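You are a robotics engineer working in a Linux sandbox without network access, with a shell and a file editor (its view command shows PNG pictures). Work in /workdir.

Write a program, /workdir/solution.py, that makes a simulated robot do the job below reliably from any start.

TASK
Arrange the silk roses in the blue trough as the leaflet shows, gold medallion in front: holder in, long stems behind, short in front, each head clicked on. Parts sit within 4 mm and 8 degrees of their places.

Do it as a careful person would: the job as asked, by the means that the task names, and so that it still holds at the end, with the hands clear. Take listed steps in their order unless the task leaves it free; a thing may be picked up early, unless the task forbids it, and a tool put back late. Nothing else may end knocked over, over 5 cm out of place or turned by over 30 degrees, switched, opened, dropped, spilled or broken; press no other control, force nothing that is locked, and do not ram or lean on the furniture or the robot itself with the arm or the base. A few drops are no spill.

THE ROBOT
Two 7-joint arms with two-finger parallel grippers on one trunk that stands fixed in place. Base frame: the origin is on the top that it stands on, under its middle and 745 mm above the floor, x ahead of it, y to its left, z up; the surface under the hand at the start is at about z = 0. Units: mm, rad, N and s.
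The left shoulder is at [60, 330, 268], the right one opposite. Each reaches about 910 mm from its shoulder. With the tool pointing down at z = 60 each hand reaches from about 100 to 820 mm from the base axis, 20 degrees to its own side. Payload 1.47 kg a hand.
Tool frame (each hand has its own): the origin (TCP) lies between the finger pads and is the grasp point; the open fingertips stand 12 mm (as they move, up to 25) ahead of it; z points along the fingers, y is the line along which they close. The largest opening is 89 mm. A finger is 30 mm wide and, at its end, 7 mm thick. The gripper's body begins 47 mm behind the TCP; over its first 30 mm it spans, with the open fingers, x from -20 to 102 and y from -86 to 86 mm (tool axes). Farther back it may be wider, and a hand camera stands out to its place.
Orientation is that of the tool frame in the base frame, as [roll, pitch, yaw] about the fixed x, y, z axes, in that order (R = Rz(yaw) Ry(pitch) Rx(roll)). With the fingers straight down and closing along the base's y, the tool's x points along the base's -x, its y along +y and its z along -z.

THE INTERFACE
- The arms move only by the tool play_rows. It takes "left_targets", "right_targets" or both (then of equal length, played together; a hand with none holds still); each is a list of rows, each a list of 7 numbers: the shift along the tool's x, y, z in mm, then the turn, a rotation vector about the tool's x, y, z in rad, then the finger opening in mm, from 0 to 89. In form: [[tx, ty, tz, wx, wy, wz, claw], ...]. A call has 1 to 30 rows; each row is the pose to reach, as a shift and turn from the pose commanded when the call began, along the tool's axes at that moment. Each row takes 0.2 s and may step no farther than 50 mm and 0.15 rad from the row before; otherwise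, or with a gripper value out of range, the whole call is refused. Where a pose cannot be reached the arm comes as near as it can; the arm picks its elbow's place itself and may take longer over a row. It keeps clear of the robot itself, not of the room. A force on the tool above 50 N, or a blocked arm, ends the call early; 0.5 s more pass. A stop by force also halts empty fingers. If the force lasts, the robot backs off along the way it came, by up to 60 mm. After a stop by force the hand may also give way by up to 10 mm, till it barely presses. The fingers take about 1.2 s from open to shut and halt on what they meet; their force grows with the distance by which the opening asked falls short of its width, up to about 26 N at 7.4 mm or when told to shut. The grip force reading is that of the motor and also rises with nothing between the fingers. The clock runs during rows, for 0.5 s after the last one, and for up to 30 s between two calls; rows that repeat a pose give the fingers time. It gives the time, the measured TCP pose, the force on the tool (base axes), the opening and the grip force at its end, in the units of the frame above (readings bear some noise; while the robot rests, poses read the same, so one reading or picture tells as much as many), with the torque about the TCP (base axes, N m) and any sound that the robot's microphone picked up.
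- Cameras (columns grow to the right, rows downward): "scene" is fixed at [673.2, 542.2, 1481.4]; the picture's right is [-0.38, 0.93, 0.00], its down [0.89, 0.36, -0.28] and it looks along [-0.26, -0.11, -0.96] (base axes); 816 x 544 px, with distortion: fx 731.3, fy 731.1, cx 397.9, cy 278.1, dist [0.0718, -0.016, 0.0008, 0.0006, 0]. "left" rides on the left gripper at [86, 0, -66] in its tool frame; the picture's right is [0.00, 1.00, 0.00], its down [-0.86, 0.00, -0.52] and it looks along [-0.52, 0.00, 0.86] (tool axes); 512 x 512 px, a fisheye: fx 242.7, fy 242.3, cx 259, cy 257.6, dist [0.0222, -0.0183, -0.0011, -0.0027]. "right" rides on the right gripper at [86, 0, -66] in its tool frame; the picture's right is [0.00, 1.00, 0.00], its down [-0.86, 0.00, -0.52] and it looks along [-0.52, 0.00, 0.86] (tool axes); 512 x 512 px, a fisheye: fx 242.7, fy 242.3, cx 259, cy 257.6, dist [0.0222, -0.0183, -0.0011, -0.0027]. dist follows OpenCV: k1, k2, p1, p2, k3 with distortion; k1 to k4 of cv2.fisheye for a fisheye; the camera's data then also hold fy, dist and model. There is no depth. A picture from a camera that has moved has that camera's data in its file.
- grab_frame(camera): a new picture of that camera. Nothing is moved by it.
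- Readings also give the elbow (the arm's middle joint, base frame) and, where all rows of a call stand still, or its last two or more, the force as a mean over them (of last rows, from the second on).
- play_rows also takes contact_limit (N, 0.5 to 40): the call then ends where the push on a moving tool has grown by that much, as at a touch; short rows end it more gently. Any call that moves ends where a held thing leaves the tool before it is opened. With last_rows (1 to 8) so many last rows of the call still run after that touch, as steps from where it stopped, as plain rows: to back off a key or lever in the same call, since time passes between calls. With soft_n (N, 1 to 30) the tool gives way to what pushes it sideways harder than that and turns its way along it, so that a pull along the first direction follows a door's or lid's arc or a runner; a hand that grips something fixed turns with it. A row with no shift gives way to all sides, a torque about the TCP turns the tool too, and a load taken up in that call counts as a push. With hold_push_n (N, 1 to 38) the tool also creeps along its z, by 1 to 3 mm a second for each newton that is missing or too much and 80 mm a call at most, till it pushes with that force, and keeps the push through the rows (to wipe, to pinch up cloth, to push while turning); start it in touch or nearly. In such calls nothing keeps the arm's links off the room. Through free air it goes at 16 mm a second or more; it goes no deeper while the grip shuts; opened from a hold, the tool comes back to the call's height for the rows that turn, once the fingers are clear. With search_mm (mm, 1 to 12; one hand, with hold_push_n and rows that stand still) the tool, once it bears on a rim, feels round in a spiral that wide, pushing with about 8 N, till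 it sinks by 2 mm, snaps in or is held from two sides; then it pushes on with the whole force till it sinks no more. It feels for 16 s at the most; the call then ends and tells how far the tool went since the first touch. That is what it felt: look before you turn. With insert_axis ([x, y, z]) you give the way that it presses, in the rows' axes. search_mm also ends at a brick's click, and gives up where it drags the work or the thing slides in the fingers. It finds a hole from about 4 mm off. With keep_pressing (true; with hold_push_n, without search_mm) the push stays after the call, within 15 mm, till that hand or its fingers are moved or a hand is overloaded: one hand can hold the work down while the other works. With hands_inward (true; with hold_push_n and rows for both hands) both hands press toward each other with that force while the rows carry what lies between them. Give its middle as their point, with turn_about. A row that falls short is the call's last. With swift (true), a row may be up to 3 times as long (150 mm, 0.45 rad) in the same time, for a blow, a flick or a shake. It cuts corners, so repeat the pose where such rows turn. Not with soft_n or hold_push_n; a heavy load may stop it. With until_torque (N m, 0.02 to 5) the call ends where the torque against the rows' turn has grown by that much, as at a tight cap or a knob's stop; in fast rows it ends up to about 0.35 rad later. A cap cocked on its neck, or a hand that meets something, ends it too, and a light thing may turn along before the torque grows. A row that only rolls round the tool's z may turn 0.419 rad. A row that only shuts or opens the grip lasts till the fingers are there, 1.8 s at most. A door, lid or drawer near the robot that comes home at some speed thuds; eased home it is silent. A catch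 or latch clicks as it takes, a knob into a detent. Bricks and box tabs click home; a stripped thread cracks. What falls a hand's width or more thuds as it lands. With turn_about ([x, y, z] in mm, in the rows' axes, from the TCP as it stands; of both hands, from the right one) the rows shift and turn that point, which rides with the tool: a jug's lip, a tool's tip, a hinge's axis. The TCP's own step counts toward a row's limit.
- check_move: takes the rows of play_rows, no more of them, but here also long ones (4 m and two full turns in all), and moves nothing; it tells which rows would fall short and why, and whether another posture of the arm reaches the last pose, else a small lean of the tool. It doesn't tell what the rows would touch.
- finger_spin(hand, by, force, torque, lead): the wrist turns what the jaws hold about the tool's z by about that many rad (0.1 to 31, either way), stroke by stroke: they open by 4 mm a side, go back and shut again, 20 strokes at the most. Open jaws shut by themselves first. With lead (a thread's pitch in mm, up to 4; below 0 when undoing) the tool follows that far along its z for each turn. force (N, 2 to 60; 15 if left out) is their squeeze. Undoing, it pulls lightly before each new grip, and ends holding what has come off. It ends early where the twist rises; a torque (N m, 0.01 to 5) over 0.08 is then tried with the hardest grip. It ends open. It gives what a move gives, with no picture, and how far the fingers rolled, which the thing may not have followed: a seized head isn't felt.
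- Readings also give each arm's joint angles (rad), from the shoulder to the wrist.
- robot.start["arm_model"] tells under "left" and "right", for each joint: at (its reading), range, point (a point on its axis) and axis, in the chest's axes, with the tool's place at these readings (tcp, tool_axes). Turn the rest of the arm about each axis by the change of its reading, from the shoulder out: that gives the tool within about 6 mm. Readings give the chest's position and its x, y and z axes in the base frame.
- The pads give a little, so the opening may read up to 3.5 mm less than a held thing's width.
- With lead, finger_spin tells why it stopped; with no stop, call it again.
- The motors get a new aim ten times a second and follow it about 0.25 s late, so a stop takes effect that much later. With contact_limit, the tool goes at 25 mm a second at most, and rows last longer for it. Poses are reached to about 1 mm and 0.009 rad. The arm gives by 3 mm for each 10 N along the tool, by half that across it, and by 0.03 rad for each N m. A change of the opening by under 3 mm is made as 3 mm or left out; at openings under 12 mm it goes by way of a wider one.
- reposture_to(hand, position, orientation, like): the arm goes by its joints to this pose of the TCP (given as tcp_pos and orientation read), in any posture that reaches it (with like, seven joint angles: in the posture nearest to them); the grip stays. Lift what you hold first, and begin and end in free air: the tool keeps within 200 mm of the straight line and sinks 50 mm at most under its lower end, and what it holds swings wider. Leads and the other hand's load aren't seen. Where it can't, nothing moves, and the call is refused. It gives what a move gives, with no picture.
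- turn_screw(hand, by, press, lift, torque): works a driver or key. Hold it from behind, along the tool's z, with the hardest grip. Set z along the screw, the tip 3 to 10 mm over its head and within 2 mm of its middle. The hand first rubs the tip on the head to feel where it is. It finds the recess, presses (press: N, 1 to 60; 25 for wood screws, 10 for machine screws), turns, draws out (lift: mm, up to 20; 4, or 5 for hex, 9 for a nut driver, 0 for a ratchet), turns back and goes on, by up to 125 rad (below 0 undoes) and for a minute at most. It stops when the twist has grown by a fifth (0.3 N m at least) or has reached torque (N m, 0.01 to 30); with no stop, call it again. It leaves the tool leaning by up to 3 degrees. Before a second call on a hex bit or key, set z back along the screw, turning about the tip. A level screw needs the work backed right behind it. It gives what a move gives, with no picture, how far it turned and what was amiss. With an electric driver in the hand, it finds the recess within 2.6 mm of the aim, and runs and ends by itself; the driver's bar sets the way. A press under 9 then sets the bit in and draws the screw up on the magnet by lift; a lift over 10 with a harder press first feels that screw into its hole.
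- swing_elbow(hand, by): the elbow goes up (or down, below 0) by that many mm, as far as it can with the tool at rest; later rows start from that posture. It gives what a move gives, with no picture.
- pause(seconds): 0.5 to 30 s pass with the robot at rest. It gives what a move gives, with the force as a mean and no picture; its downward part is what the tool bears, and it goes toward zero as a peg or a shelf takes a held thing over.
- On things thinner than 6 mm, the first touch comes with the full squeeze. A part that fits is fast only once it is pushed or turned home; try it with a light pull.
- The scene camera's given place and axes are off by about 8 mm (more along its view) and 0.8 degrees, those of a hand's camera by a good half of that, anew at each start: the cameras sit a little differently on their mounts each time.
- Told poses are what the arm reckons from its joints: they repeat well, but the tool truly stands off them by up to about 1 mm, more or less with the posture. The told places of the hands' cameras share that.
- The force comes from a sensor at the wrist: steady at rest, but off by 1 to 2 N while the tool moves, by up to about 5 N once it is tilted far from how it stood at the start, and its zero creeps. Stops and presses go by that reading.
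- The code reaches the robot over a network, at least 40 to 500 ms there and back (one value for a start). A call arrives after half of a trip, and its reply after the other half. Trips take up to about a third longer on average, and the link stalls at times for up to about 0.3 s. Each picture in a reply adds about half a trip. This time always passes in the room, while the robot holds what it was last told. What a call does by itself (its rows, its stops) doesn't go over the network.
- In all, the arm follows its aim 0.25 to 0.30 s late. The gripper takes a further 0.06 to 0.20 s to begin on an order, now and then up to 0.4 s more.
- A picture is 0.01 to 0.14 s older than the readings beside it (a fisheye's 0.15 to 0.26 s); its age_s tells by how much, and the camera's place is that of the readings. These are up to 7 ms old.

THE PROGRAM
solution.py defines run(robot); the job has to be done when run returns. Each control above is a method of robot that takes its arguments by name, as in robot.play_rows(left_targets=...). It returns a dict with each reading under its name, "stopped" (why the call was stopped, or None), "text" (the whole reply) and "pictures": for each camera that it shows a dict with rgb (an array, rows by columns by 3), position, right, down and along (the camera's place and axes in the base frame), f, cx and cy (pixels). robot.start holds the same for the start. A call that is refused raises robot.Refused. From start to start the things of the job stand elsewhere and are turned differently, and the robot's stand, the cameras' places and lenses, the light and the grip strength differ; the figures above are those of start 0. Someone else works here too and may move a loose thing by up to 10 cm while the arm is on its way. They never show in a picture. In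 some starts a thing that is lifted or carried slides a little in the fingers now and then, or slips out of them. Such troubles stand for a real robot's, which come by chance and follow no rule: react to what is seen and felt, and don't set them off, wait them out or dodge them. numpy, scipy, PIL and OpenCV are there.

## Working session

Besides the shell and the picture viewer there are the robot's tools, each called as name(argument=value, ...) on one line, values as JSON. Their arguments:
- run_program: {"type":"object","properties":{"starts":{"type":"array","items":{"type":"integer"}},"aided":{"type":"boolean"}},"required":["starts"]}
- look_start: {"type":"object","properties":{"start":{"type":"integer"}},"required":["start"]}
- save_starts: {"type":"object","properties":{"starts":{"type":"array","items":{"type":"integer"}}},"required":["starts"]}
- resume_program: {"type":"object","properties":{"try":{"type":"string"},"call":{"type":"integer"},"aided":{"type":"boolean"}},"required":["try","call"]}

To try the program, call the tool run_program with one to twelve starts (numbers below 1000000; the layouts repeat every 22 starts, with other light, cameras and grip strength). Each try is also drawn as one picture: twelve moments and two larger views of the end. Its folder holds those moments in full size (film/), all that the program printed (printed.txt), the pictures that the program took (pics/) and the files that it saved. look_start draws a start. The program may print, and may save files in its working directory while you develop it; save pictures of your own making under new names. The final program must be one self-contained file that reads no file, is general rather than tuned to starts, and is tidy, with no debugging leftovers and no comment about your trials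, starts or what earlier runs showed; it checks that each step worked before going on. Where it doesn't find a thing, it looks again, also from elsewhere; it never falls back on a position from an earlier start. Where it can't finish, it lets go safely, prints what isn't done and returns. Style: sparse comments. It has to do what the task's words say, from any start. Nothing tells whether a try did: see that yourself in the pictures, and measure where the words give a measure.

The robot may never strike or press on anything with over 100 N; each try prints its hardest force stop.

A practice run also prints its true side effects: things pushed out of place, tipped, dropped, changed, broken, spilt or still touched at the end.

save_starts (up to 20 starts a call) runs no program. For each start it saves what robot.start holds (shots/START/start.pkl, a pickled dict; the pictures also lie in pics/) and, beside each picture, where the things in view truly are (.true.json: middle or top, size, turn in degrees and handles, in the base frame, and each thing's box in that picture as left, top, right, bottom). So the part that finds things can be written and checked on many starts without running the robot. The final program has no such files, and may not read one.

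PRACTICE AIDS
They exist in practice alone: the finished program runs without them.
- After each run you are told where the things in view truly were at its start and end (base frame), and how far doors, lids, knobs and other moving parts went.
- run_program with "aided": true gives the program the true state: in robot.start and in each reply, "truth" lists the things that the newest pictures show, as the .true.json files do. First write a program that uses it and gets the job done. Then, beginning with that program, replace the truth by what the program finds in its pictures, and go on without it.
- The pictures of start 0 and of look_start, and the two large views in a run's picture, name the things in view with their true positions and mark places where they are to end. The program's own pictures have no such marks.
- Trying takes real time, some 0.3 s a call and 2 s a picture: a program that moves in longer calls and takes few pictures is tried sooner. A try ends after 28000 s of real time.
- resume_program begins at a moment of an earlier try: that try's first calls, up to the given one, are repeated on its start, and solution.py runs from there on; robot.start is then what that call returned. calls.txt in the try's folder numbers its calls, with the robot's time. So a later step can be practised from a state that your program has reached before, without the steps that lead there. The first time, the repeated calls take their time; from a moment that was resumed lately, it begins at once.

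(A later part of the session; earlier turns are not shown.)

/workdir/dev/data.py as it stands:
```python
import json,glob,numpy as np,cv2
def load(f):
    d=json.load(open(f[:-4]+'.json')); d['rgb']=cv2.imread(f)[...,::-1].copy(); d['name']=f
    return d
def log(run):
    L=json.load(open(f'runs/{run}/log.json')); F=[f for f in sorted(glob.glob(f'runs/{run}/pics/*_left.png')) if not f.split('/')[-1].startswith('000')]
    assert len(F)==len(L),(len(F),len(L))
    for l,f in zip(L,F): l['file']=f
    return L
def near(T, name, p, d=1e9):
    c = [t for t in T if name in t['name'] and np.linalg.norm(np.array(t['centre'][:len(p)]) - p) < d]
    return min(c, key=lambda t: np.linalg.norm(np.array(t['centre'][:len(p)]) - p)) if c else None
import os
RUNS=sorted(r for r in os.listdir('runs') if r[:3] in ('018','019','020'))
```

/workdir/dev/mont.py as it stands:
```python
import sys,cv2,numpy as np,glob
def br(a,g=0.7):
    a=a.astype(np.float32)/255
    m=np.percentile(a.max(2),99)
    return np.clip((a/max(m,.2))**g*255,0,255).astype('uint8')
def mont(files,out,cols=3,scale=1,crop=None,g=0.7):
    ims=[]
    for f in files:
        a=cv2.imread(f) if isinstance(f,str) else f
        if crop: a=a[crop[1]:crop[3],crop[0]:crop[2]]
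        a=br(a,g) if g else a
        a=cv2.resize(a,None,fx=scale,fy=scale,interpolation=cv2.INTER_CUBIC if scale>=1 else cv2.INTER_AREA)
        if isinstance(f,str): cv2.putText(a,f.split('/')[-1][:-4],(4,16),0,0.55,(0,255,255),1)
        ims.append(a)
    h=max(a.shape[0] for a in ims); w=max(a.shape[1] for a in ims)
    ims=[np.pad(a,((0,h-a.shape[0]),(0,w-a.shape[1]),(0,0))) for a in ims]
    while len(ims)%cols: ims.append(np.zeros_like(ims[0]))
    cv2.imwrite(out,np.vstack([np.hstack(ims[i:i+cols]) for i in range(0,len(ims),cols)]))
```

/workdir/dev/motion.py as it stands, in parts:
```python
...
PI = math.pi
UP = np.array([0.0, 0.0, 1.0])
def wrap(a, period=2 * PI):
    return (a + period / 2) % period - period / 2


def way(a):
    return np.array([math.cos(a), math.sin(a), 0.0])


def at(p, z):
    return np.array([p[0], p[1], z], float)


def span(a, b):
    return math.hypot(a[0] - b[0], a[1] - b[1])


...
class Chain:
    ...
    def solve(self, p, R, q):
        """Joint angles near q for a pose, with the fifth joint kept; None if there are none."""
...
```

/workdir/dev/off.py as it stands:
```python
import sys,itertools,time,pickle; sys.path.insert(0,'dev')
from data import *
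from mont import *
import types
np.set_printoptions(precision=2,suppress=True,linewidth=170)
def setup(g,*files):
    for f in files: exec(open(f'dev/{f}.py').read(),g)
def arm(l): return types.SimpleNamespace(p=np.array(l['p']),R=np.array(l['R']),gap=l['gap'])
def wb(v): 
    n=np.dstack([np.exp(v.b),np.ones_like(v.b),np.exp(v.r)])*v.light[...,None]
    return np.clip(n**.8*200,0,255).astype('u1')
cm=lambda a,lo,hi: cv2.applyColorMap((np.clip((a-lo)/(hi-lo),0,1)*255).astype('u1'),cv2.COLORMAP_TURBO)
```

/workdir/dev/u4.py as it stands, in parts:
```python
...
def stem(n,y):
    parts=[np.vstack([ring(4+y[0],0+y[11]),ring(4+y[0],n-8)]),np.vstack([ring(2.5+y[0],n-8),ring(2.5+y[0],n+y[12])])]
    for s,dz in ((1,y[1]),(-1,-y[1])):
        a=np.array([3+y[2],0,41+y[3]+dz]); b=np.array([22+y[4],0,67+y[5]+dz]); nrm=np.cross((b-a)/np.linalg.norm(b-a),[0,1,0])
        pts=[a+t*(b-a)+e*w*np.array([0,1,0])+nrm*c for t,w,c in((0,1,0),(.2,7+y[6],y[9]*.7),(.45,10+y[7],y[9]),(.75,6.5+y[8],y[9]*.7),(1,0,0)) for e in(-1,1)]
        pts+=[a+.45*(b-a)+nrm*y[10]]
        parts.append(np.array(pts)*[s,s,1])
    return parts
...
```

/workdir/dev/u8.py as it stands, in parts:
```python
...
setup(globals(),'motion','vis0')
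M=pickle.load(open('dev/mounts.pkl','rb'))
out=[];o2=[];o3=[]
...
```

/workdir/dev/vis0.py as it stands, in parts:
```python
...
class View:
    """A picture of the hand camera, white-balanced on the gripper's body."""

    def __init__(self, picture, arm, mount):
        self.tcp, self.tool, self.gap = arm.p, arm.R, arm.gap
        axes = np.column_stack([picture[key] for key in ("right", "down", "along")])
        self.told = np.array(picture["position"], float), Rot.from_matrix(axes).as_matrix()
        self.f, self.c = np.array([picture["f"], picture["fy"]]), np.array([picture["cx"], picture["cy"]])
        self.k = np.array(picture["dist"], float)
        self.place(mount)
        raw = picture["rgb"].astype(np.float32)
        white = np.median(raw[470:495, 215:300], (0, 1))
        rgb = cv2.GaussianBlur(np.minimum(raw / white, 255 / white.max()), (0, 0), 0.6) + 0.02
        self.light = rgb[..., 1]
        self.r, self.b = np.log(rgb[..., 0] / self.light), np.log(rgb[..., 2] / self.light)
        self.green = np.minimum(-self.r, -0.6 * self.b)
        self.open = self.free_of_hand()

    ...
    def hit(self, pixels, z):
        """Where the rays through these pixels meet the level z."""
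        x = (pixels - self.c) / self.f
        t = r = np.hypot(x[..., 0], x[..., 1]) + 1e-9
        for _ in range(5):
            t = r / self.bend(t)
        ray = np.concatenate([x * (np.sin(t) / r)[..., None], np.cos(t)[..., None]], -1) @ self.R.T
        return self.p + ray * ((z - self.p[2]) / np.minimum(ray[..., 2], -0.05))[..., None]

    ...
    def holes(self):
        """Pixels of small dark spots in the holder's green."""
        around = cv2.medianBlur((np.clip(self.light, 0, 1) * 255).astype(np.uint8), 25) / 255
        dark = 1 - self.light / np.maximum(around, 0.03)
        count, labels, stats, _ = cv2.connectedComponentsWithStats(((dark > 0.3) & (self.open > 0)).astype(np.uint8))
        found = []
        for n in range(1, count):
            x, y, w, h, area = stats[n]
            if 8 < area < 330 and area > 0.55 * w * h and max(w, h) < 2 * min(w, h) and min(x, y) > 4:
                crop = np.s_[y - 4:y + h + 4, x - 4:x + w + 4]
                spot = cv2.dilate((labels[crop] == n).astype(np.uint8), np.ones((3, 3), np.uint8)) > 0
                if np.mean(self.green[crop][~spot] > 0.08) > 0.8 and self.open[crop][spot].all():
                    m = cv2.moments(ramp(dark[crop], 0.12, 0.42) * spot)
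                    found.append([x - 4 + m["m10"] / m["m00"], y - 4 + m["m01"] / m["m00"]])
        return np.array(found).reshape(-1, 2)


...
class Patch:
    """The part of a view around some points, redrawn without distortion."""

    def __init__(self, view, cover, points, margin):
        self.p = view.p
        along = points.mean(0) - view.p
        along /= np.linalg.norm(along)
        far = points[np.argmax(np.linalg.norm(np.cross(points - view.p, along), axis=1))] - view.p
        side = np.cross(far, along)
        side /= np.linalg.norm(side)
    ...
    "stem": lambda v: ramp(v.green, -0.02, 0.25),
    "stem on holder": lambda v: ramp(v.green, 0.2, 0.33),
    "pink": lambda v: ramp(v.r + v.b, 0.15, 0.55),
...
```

View /workdir/v/a.png

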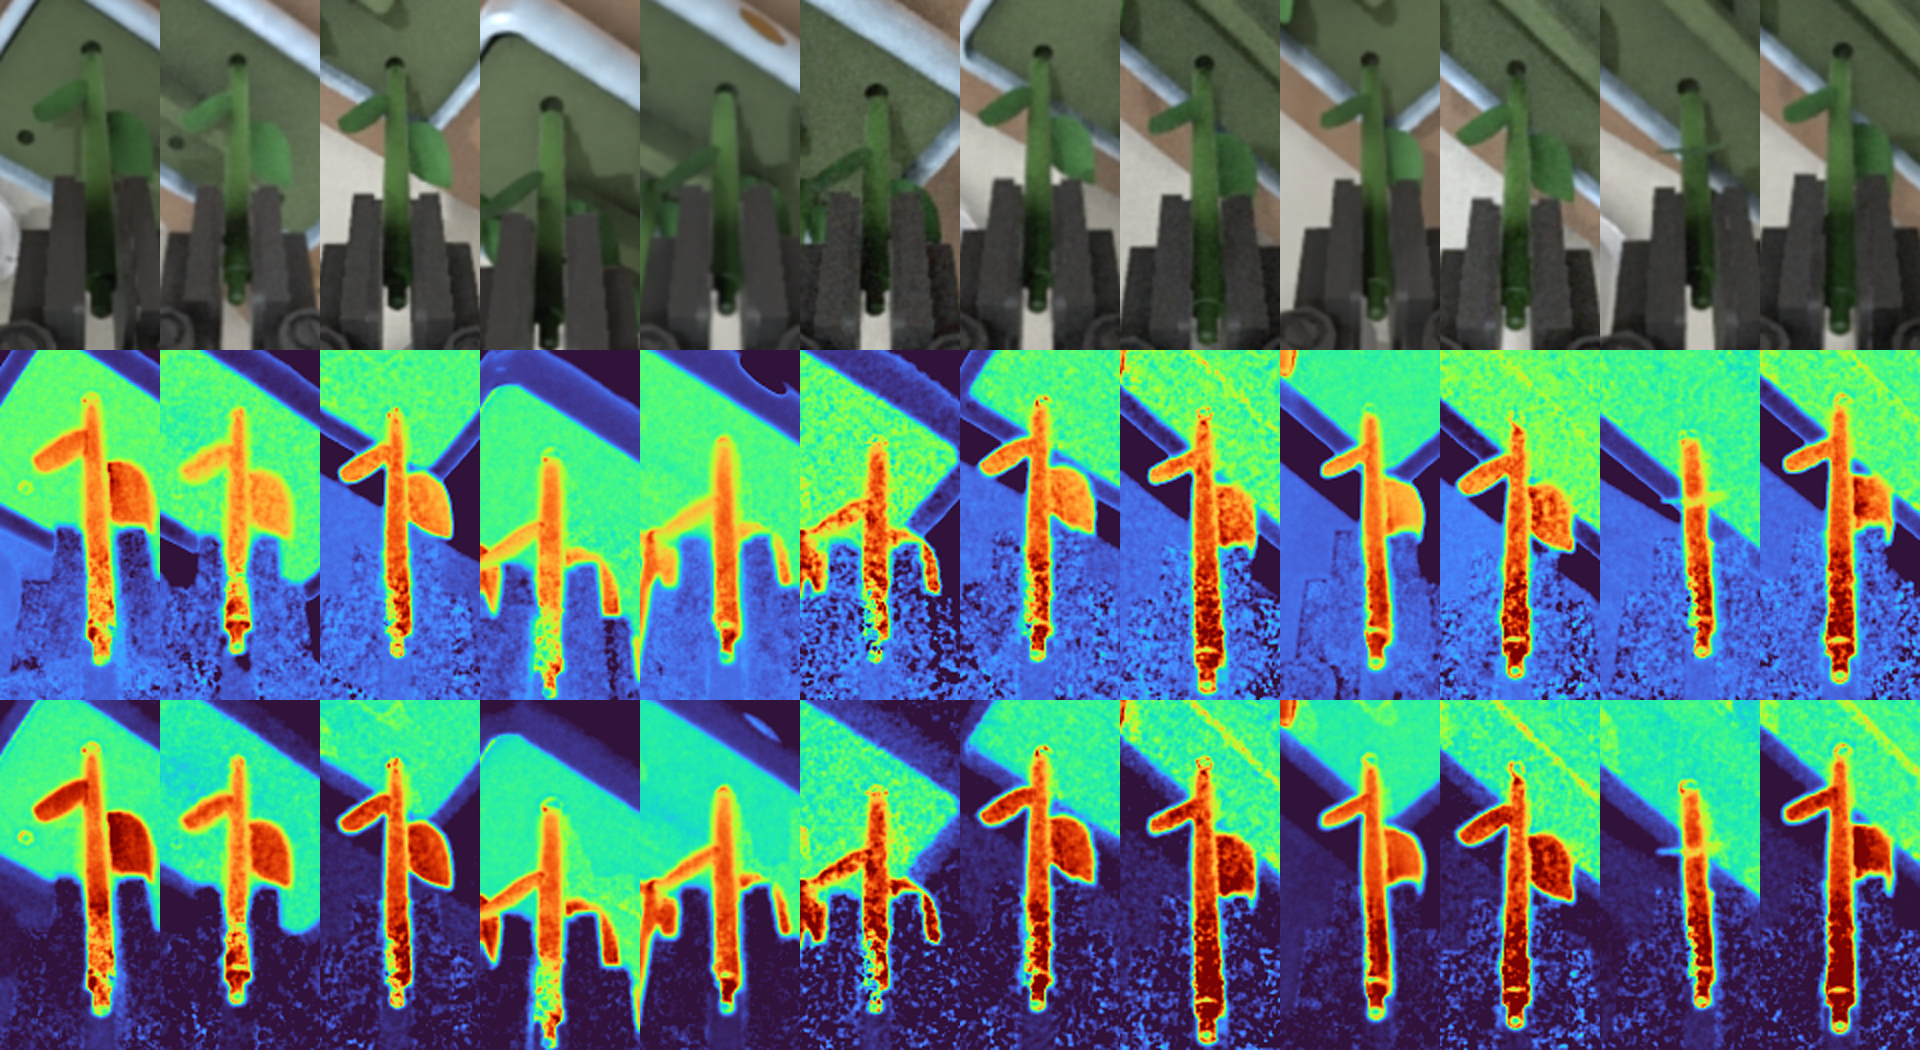

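```bash
cd /workdir && cat > dev/vision.py <<'EOF'
def spin(a):
    return np.column_stack([way(a), way(a + PI / 2), UP])


def ramp(v, lo, hi):
    return np.clip((v - lo) / (hi - lo), 0, 1).astype(np.float32)


def box(xs, ys, zs):
    return np.stack(np.meshgrid(xs, ys, zs, indexing="ij"), -1).reshape(-1, 3).astype(float)


def ring(radius, z, n=12):
    return np.array([at(radius * way(2 * PI * k / n), z) for k in range(n)])


def rounded(length, width, radius, z):
    corners = box((-1, 1), (-1, 1), [0]) * [length / 2 - radius, width / 2 - radius, 0]
    return np.vstack([ring(radius, z, 16) + corner for corner in corners])


def stem_parts(length):
    """A stem with its foot at the origin; the lower leaf points along x."""
    outline = [(0, 1), (0.2, 7.2), (0.45, 9.9), (0.75, 6.6), (1, 0)]
    leaf = np.array([[3.3 + 18.9 * t, side * w, 44 + 24.1 * t] for t, w in outline for side in (-1, 1)])
    return [np.vstack([ring(3.7, 0), ring(3.7, length - 8)]), np.vstack([ring(2.2, length - 8), ring(2.2, length)]),
            leaf - 1.7 * UP, leaf * [-1, 1, 1] + 1.7 * UP]


LENGTH = {"long": 128.0, "short": 93.0}
HOLES = box((-66, 0, 66), (-28, 28), [0])
HEAD = [np.vstack([ring(26.3, 0, 24), ring(23, 7, 16), ring(10, 10), ring(22.5, -10, 16), ring(14, -18)])]
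PARTS = {
    "trough": [np.vstack([rounded(211, 106, 14, 81), rounded(207, 102, 12, 85), rounded(202, 97, 10, 43),
                          rounded(160, 60, 10, 9)])],
    "holder": [np.vstack([rounded(194, 89, 9, 0), rounded(190, 85, 9, -44)])],
    "long": stem_parts(128), "short": stem_parts(93),
    "pink": HEAD, "red": HEAD, "yellow": HEAD, "white": HEAD,
}
COVER = {
    "trough": lambda v: ramp(v.b - v.r, 0.0, 0.25),
    "filled trough": lambda v: np.maximum(ramp(v.b - v.r, 0.0, 0.25), ramp(v.b - v.r, -0.38, -0.28) * ramp(v.r, 0.0, -0.1)),
    "holder": lambda v: ramp(v.green, 0.08, 0.25),
    "stem": lambda v: ramp(v.green, 0.15, 0.42),
    "stem on holder": lambda v: ramp(v.green / np.median(np.r_[v.green[(abs(v.green - 0.33) < 0.15) & v.open], 0.33]), 1.25, 1.6),
    "gold": lambda v: ramp(v.b, -0.45, -0.8) * ramp(v.r, 0.1, 0.25),
    "pink": lambda v: ramp(v.r + v.b, 0.15, 0.55),
    "red": lambda v: ramp(v.r + v.b, 0.2, 0.8),
    "yellow": lambda v: ramp(v.b, -0.45, -0.85) * ramp(v.r, -0.1, 0.05),
    "white": lambda v: ramp(abs(v.r - v.b - 0.1), 0.32, 0.12) * ramp(v.green, 0.27, 0.17) * ramp(v.light, 1.0, 0.85),
}


class Thing:
    """A thing's kind and pose, and how well its outline matched the pictures."""

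    def __init__(self, kind, p, R=np.eye(3), share=0.0, gain=0.0):
        self.kind, self.p, self.R, self.share, self.gain = kind, np.asarray(p, float), R, share, gain
        self.yaw = math.atan2(R[1, 0], R[0, 0])

    def point(self, local):
        return self.p + np.asarray(local, float) @ self.R.T

    def parts(self):
        return [self.point(part) for part in PARTS[self.kind]]

    def moved(self, shift, turn=np.eye(3), pivot=None):
        pivot = self.p if pivot is None else pivot
        return Thing(self.kind, pivot + shift + turn @ (self.p - pivot), turn @ self.R)


class View:
    """A picture of the hand camera, white-balanced on the gripper's body."""

    def __init__(self, picture, arm, mount):
        axes = np.column_stack([picture[key] for key in ("right", "down", "along")])
        self.told = np.array(picture["position"], float), Rot.from_matrix(axes).as_matrix()
        self.f, self.c = np.array([picture["f"], picture["fy"]]), np.array([picture["cx"], picture["cy"]])
        self.k = np.array(picture["dist"], float)
        self.place(mount)
        raw = picture["rgb"].astype(np.float32)
        white = np.median(raw[470:495, 215:300], (0, 1))
        rgb = cv2.GaussianBlur(np.minimum(raw / white, 255 / white.max()), (0, 0), 0.6) + 0.02
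        self.light = rgb[..., 1]
        self.r, self.b = np.log(rgb[..., 0] / self.light), np.log(rgb[..., 2] / self.light)
        self.green = np.minimum(-0.6 * self.r - 0.5 * self.b, 0.1 - 2 * self.r)
        rows, columns = np.indices(self.light.shape)
        self.open = (np.hypot(columns - self.c[0], rows - self.c[1]) < 258) & (rows < 400)
        g, tip = 0.48 * arm.gap + 0.5, 26 - 13 * (arm.gap / 89) ** 2.5
        finger = np.vstack([box((-16, 16), (g, g + 9), [tip]), box((-16, 16), (g, g + 16), (tip - 13, tip - 42))])
        link = np.vstack([box((-14, 14), (g + 2, g + 26), [tip - 40]), box((-9, 9), (20, g + 55), [-52])])
        self.hide([arm.p + part * [1, side, 1] @ arm.R.T for part in (finger, link) for side in (-1, 1)])

    def place(self, mount):
        p, R = self.told
        self.p, self.R = p + R @ mount[:3], R @ Rot.from_rotvec(mount[3:]).as_matrix()
        return self

    def bend(self, t):
        return 1 + t ** 2 * (self.k[0] + t ** 2 * (self.k[1] + t ** 2 * (self.k[2] + t ** 2 * self.k[3])))

    def pixel(self, points):
        X = (points - self.p) @ self.R
        r = np.hypot(X[..., 0], X[..., 1]) + 1e-9
        t = np.arctan2(r, X[..., 2])
        return X[..., :2] * (t * self.bend(np.minimum(t, 1.4)) / r)[..., None] * self.f + self.c

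    def hit(self, pixels, z):
        """Where the rays through these pixels meet the level z."""
        x = (pixels - self.c) / self.f
        t = r = np.hypot(x[..., 0], x[..., 1]) + 1e-9
        for _ in range(5):
            t = r / self.bend(t)
        ray = np.concatenate([x * (np.sin(t) / r)[..., None], np.cos(t)[..., None]], -1) @ self.R.T
        return self.p + ray * ((z - self.p[2]) / np.minimum(ray[..., 2], -0.05))[..., None]

    def hide(self, parts, rim=0):
        """Leave these convex parts out of all that is measured in this view."""
        mask = np.zeros(self.open.shape, np.uint8)
        for part in parts:
            cv2.fillConvexPoly(mask, cv2.convexHull(self.pixel(part).round().astype(np.int32)), 1)
        self.open = self.open & (cv2.dilate(mask, np.ones((2 * rim + 1,) * 2, np.uint8)) == 0)
        return self

    def sample(self, image, points):
        """The image's values at these points; NaN where they aren't in view."""
        column, row = np.clip(self.pixel(points).round().astype(int), 0, len(image) - 1).T
        return np.where(self.open[row, column], image[row, column], np.nan)

    def holes(self):
        """Pixels of small dark spots in the holder's green."""
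        around = cv2.medianBlur((np.clip(self.light, 0, 1) * 255).astype(np.uint8), 25) / 255
        dark = 1 - self.light / np.maximum(around, 0.03)
        count, labels, stats, _ = cv2.connectedComponentsWithStats(((dark > 0.3) & self.open).astype(np.uint8))
        found = []
        for n in range(1, count):
            x, y, w, h, area = stats[n]
            if 8 < area < 330 and area > 0.55 * w * h and max(w, h) < 2 * min(w, h) and min(x, y) > 4:
                crop = np.s_[y - 4:y + h + 4, x - 4:x + w + 4]
                spot = cv2.dilate((labels[crop] == n).astype(np.uint8), np.ones((3, 3), np.uint8)) > 0
                if np.mean(self.green[crop][~spot] > 0.15) > 0.8 and self.open[crop][spot].all():
                    m = cv2.moments(ramp(dark[crop], 0.12, 0.42) * spot)
                    found.append([x - 4 + m["m10"] / m["m00"], y - 4 + m["m01"] / m["m00"]])
        return np.array(found).reshape(-1, 2)


class Patch:
    """The part of a view around some points, redrawn without distortion."""

    def __init__(self, view, cover, points, margin):
        rays = (points - view.p) / np.linalg.norm(points - view.p, axis=1)[:, None]
        along = rays.mean(0) / np.linalg.norm(rays.mean(0))
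        side = np.cross(rays[np.argmin(rays @ along)], along)
        side /= np.linalg.norm(side)
        self.p, self.R = view.p, np.column_stack([side, np.cross(along, side), along])
        self.f, self.corner = view.f[0], 0
        self.f *= min(1, 200 / np.ptp(self.flat(points), axis=0).max())
        flat = self.flat(points)
        self.corner, self.size = flat.min(0) - margin, tuple(int(n) for n in np.ptp(flat, axis=0) + 2 * margin)
        u, v = np.meshgrid(*[np.arange(n) + c for n, c in zip(self.size, self.corner)])
        source = view.pixel(view.p + np.dstack([u, v, np.full_like(u, self.f)]) @ self.R.T).astype(np.float32)
        self.cover, self.open = (cv2.remap(a.astype(np.float32), source, None, cv2.INTER_LINEAR) for a in (cover, view.open))

    def flat(self, points):
        X = (points - self.p) @ self.R
        return X[:, :2] / np.maximum(X[:, 2:], 5) * self.f - self.corner

    def draw(self, parts):
        canvas = np.zeros((4 * self.size[1], 4 * self.size[0]), np.uint8)
        for part in parts:
            outline = cv2.convexHull(np.clip(self.flat(part) * 64 + 24, -9e4, 9e4).astype(np.int32))
            cv2.fillConvexPoly(canvas, outline, 255, shift=4)
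        return cv2.resize(canvas, self.size, interpolation=cv2.INTER_AREA) / np.float32(255)

    def misfit(self, parts, blur):
        return cv2.GaussianBlur((self.draw(parts) - self.cover) * self.open, (0, 0), blur).ravel()


def fit(views, cover, thing, doubt, axes=np.eye(3), pivot=None, blurs=(3, 1)):
    """Move a thing till its outline matches the cover in all views.

    doubt gives the expected shifts along and turns about the axes; zeros keep them.
    """
    pivot, points = thing.p if pivot is None else pivot, np.vstack(thing.parts())
    patches = [Patch(view, COVER[cover](view), points, 4 * blurs[0]) for view in views]
    levers = [np.linalg.norm(np.cross(axis, points - pivot), axis=1).max() for axis in axes.T]
    doubt = np.array(doubt, float)
    steps = np.diag(0.5 / np.r_[1, 1, 1, levers])[doubt > 0]
    stiff, x = np.diag(0.3 * (steps.sum(1) / doubt[doubt > 0]) ** 2), np.zeros(len(steps))

    def posed(x):
        shift, turn = (x @ steps).reshape(2, 3) @ axes.T
        return thing.moved(shift, Rot.from_rotvec(turn).as_matrix(), pivot)

    def misfit(x, blur):
        parts = posed(x).parts()
        return np.concatenate([patch.misfit(parts, blur) for patch in patches])

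    for blur in blurs:
        for _ in range(10):
            J = np.array([misfit(x + e, blur) - misfit(x - e, blur) for e in np.eye(len(x))]) / 2
            move = np.linalg.solve(J @ J.T + stiff + 0.01 * np.eye(len(x)), -J @ misfit(x, blur) - stiff @ x)
            x = x + np.clip(move, -3 * blur, 3 * blur)
            if np.abs(move).max() < 0.1 * blur:
                break
    found = posed(x)
    drawn = [patch.draw(found.parts()) * patch.open for patch in patches]
    area, met = np.array([[d.sum(), (d * patch.cover).sum()] for d, patch in zip(drawn, patches)]).T
    found.share = min(met[area > 40] / area[area > 40], default=0.0)
    found.gain = (2 * met - area) @ [patch.f ** -2 for patch in patches]
    return found


def match_holes(view, z, stretch):
    """The holder with its top at level z, and the numbers and pixels of its holes; None if not seen."""
    pixels = view.holes()
    spots, pattern, found = view.hit(pixels, z) @ [1, 1j, 0], HOLES @ [1, 1j, 0], None
    for a, b in itertools.combinations(spots, 2):
        for i, j in itertools.permutations(range(6), 2):
            turn = (b - a) / (pattern[j] - pattern[i])
            if abs(abs(turn) - 1) < stretch and turn.imag >= 0:
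                apart = np.abs((a + turn * (pattern - pattern[i]))[:, None] - spots)
                seen = np.flatnonzero(apart.min(1) < 3)
                if len(seen) > (len(found[1]) if found else 4):
                    near = apart.argmin(1)[seen]
                    turn, middle = np.polyfit(pattern[seen], spots[near], 1)
                    found = Thing("holder", [middle.real, middle.imag, z], spin(np.angle(turn))), seen, pixels[near]
    return found


def calibrate(sights):
    """The camera's offset on its mount and the holder's pose, from its holes in several views."""
    first = sights[0][1]

    def misfit(x):
        holes = Thing("holder", at(x[6:], first.p[2]), spin(x[8])).point(HOLES)
        errors = [view.place(x[:6]).pixel(holes[seen if holder.R[:, 0] @ first.R[:, 0] > 0 else 5 - seen]) - pixels
                  for view, holder, seen, pixels in sights]
        return np.r_[np.vstack(errors).ravel(), 0.02 * x[:3], 10 * x[3:6]]

    best = least_squares(misfit, np.r_[np.zeros(6), first.p[:2], first.yaw], x_scale="jac")
    return best.x[:6], Thing("holder", at(best.x[6:], first.p[2]), spin(best.x[8])), best.fun[:-6].std()


XS, YS = np.arange(150, 640, 2.0), np.arange(-300, 820, 2.0)


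def agreed(views, cover, points):
    """The least cover of each point among the views that show it, if two do."""
    values = np.array([view.sample(COVER[cover](view), points) for view in views])
    return np.where(np.isfinite(values).sum(0) > 1, np.nan_to_num(values, nan=1).min(0), 0)


def within(trough, points, rim):
    return (np.abs((points - trough.p) @ trough.R)[..., :2] < [105 + rim, 52.5 + rim]).all(-1)


def find_trough(views):
    points = box(XS, YS, [70])
    mask = (agreed(views, "trough", points) > 0.5).reshape(len(XS), -1).astype(np.uint8)
    _, labels, stats, _ = cv2.connectedComponentsWithStats(mask)
    if stats[1:, 4].max(initial=0) < 2500:
        return None
    points = points[labels.ravel() == 1 + stats[1:, 4].argmax()]
    x, y, _ = np.linalg.svd(points - points.mean(0), full_matrices=False)[2][0]
    return Thing("trough", at(points.mean(0), 0), spin(math.atan2(y, x) % PI))


def best_fit(views, guesses, doubt):
    rough = [fit(views, "stem", guess, doubt, blurs=(2.5,)) for guess in guesses]
    return fit(views, "stem", max(rough, key=lambda stem: stem.gain), doubt, blurs=(2, 1))


def nearest(views, p, count):
    return sorted(views, key=lambda view: span(view.p, p))[:count]


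def find_stems(views, trough):
    """The stems outside the trough: first those that stand, then those that lie."""
    points = box(XS, YS, [0])
    points, stems = points[~within(trough, points, 3)], []
    spots = points[agreed(views, "stem", points + 50 * UP) > 0.3]
    height = np.mean([agreed(views, "stem", spots + z * UP) for z in range(34, 94, 6)], 0)
    for spot in spots[np.argsort(-height)[:(height > 0.75).sum()]]:
        if all(span(spot, stem.p) > 12 for stem in stems):
            guesses = [Thing(kind, at(spot, BOARD), spin(k * PI / 3)) for kind in LENGTH for k in range(3)]
            stems.append(best_fit(nearest(views, spot, 3), guesses, (4, 4, 0, 0, 0, 1)))
    stems = [stem for stem in stems if stem.share > 0.55]
    views = [copy.copy(view).hide(trough.parts() + [part for stem in stems for part in stem.parts()], 3) for view in views]
    levels = np.arange(4, 50, 5)
    filled = np.array([agreed(views, "stem", points + z * UP) for z in levels]) > 0.5
    mask = np.zeros((len(XS), len(YS)), np.uint8)
    cells = tuple(((points[:, :2] - [XS[0], YS[0]]) / 2).round().astype(int).T)
    mask[cells] = filled.any(0)
    count, labels = cv2.connectedComponents(cv2.dilate(mask, np.ones((5, 5), np.uint8)))
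    for n in range(1, count):
        level, cell = np.nonzero(filled & (labels[cells] == n))
        cloud = points[cell] + levels[level, None] * UP
        if len(cloud) > 80:
            axis = np.linalg.svd(cloud - cloud.mean(0), full_matrices=False)[2][0]
            ends = np.percentile((cloud - cloud.mean(0)) @ axis, [1, 99])
            if ends[1] - ends[0] > 55:
                middle = cloud.mean(0) + ends.mean() * axis
                stems.append(best_fit(nearest(views, middle, 3), lying(middle, axis), (8, 8, 8, 0.5, 0.5, 0.5)))
    return [stem for stem in stems if stem.share > 0.55]


def lying(middle, axis):
    """The ways in which a stem may lie along an axis."""
    side = np.cross(UP, axis) / np.linalg.norm(np.cross(UP, axis))
    return [Thing(kind, middle - z * length / 2, np.column_stack([side, np.cross(z, side), z]) @ spin(roll))
            for kind, length in LENGTH.items() for z in (axis, -axis) for roll in (-PI / 4, 0, PI / 4)]


def find_heads(views, trough, colour):
    """Places where a disc of this colour stands out from its surroundings, the clearest first."""
    points = box(XS, YS, [48])
    cover = agreed(views, colour, points).reshape(len(XS), -1)
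    radius = 2 * np.hypot(*np.mgrid[-20:21, -20:21])
    disc, around = radius < 20, (radius > 30) & (radius < 38)
    score = cv2.filter2D(cover, -1, disc / disc.sum() - around / around.sum()).ravel()
    score[within(trough, points, 15)] = 0
    heads = []
    while score.max() > 0.4:
        spot = points[score.argmax()]
        score[np.linalg.norm(points - spot, axis=1) < 40] = 0
        view, = nearest(views, spot, 1)
        redness = np.median(np.nan_to_num(view.sample(view.r, spot + box(*[np.arange(-12, 13, 3)] * 2, [0]))))
        if colour not in ("pink", "red") or (redness > 1.08) == (colour == "red"):
            heads.append(Thing(colour, at(spot, 52)))
    return heads
EOF
cat > dev/u9.py <<'EOF'
from off import *
import copy
BOARD=9.
setup(globals(),'motion','vision')
M=pickle.load(open('dev/mounts.pkl','rb'))
for r in RUNS:
    L=log(r); vs=[View(load(l['file']),arm(l),M[r]) for l in L[:4]]; A=[t for l in L[:4] for t in l['truth']]
    t0=time.time(); T=find_trough(vs); t=near(A,'trough',[0,0]); print(r,'trough',T.p[:2]-t['centre'][:2],round(math.degrees(T.yaw)-t['yaw']%180,1),round(time.time()-t0,1),end=' ')
    T=fit(vs[1:3],'trough',T,(9,9,0,0,0,.3)); H=[m for v in vs for m in [match_holes(v,53,.15)] if m][0][0]
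    for v in vs: v.hide(H.parts()+[H.point(box((-45,45),(-6,6),(0,25)))],3)
    t0=time.time(); S=find_stems(vs[1:],T); print('stems',len(S),round(time.time()-t0,1))
    o=[]
    for s in S:
        c=s.point([0,0,LENGTH[s.kind]/2]); t=near(A,'rose stem',c); o.append('%s%s %.0f %.0f/%.0f %.2f'%(s.kind[0],t['name'][0],np.linalg.norm(c-t['centre']),wrap(math.degrees(s.yaw)-t['yaw'],180),math.degrees(math.acos(min(1,s.R[2,2])))-t['tilt'],s.share))
    print('   ',' | '.join(o)); o=[]
    for col in('pink','red','yellow','white'):
        for h in find_heads(vs[:3],T,col): t=near(A,'silk',h.p[:2]); o.append('%s%s %.0f'%(col[0],t['name'][0],span(h.p,t['centre'])))
    print('   ',' | '.join(o))
EOF
time python dev/u9.py
```

```text
018_start10 trough [-2.71  0.28] 1.3 0.1 stems 6 1.4
    ss 1 0/0 0.78 | ss 1 0/0 0.72 | ll 1 1/0 0.69 | ll 1 -0/0 0.72 | ss 2 1/0 0.56 | ll 2 1/0 0.60
    pp 2 | pp 4 | rr 6 | yy 1 | ww 2 | ww 4 | wp 371 | wr 79 | wp 342 | wp 289 | wp 219 | wp 197 | wp 217 | wp 84 | wr 213
019_start11 trough [-4.06  0.4 ] 1.5 0.0 stems 3 1.5
    ss 1 1/0 0.56 | ss 1 0/0 0.62 | ll 2 0/0 0.55
    pp 4 | pp 3 | rr 4 | yy 4 | ww 1 | ww 4 | wr 111 | wp 338 | wp 79 | wr 615 | wp 231 | wp 277 | wp 83 | wp 263
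019_start2 trough [-3.35  1.35] -0.8 0.0 stems 6 1.4
    ss 1 0/0 0.60 | ll 0 1/0 0.74 | ll 0 1/0 0.72 | ll 0 1/0 0.65 | ss 1 -0/0 0.78 | ss 1 -0/0 0.74
    pp 3 | pp 3 | rr 5 | yy 2 | ww 2 | ww 3 | wp 381
019_start5 trough [-2.24  0.  ] 0.5 0.0 stems 5 1.3
    ll 3 2/0 0.58 | ll 3 2/0 0.66 | ll 2 1/0 0.69 | ss 2 1/0 0.73 | ss 3 1/0 0.68
    pp 4 | pp 5 | rr 3 | yy 2 | ww 2 | ww 4 | wp 381 | wp 345
019_start6 trough [-5.14 -0.39] 1.0 0.0 stems 4 1.4
    ss 1 1/0 0.65 | ss 1 1/0 0.74 | ll 2 0/0 0.64 | ll 2 0/0 0.63
    pp 4 | pp 4 | rr 4 | yy 3 | ww 4 | ww 5 | wp 390 | wp 357 | wp 311 | wp 201
019_start7 trough [-1.9   1.97] 1.0 0.0 stems 6 1.2
    ss 3 1/0 0.76 | ss 2 1/0 0.59 | ss 3 1/0 0.74 | ll 2 -0/0 0.71 | ll 3 1/0 0.64 | ll 2 -0/0 0.70
    pp 1 | pp 4 | rr 4 | yy 5 | ww 4 | ww 4 | wp 371 | wp 321 | wp 407 | wp 214
019_start8 trough [-3.77 -1.71] 0.0 0.0 stems 4 1.3
    ss 1 1/0 0.74 | ll 0 2/0 0.62 | ll 1 2/0 0.69 | ss 1 1/0 0.65
    pp 3 | pp 3 | rr 3 | yy 3 | ww 1 | ww 3 | wp 345 | wp 310 | wp 269
020_start12 trough [-3.4  -1.24] 0.3 0.0 stems 5 1.2
    ll 2 3/0 0.66 | ll 2 1/0 0.71 | ss 1 1/0 0.73 | ss 1 1/0 0.65 | ss 2 1/0 0.56
    pp 4 | pp 4 | rr 3 | yy 0 | ww 4 | ww 4 | ww 146 | wp 339 | wp 308 | wp 181 | wr 145 | wp 250
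020_start13 trough [-3.96  0.68] -0.3 0.0 stems 4 1.8
    ss 1 1/0 0.70 | ss 1 1/0 0.66 | ll 1 3/0 0.68 | ll 0 4/0 0.60
    pp 5 | pp 3 | rr 4 | yy 4 | ww 4 | ww 2 | wp 313 | wp 223 | wp 178 | wp 242 | wp 282
020_start14 trough [-3.33  2.5 ] 0.8 0.0 stems 6 1.8
    ll 1 1/0 0.75 | ll 1 0/0 0.75 | ss 2 1/0 0.61 | ss 2 -0/0 0.80 | ss 2 1/0 0.75 | ll 4 1/-0 0.64
    pp 4 | pp 4 | rr 3 | yy 6 | ww 4 | ww 5 | wp 543 | wr 544 | wp 430 | wr 145 | wp 142 | wr 144 | ww 140 | wp 143 | wy 145 | wr 584 | wr 415 | wr 624 | wr 670
020_start15 trough [-3.75  4.45] -0.5 0.0 stems 4 1.4
    ss 1 -2/0 0.68 | ss 1 -2/0 0.63 | ll 3 2/0 0.69 | ll 2 1/0 0.67
    pp 4 | pp 2 | pr 9 | yy 5 | ww 5 | ww 6 | wp 365 | wp 332 | wp 288
020_start16 trough [-2.24  2.1 ] 0.2 0.0 stems 6 1.8
    ll 1 2/0 0.56 | ll 1 1/0 0.67 | ll 1 1/0 0.72 | ss 2 -0/0 0.76 | ss 1 0/0 0.67 | ss 2 -0/1 0.66
    pp 3 | pp 4 | rr 2 | yy 3 | ww 3 | ww 3 | wp 363 | wp 330 | wp 272 | wp 194 | wp 298
020_start17 trough [-4.99  0.93] -0.7 0.0 stems 4 1.4
    ll 2 3/0 0.69 | ll 2 3/0 0.72 | ss 2 -1/0 0.76 | ss 3 -1/0 0.71
    pp 3 | pp 4 | rr 3 | yy 4 | ww 0 | ww 4 | wp 367 | wp 335 | wp 287
020_start18 trough [-3.44 -1.72] 0.9 0.0 stems 4 1.1
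    ll 2 2/0 0.69 | ss 2 2/0 0.70 | ll 2 3/0 0.60 | ss 1 1/0 0.73
    pp 5 | pp 6 | rr 6 | yy 3 | ww 4 | ww 1
020_start9 trough [-5.8   1.76] -0.8 0.0 stems 6 1.2
    ll 3 2/0 0.64 | ll 2 2/0 0.74 | ll 2 3/0 0.71 | ss 2 -1/0 0.79 | ss 2 -0/0 0.74 | ss 2 -0/0 0.80
    pp 4 | pp 6 | rr 6 | yy 1 | ww 3 | ww 4 | wp 377 | wp 342 | wr 242 | wp 271 | wp 191 | wp 152
real	0m27.706s
user	0m38.760s
sys	0m0.956s
```

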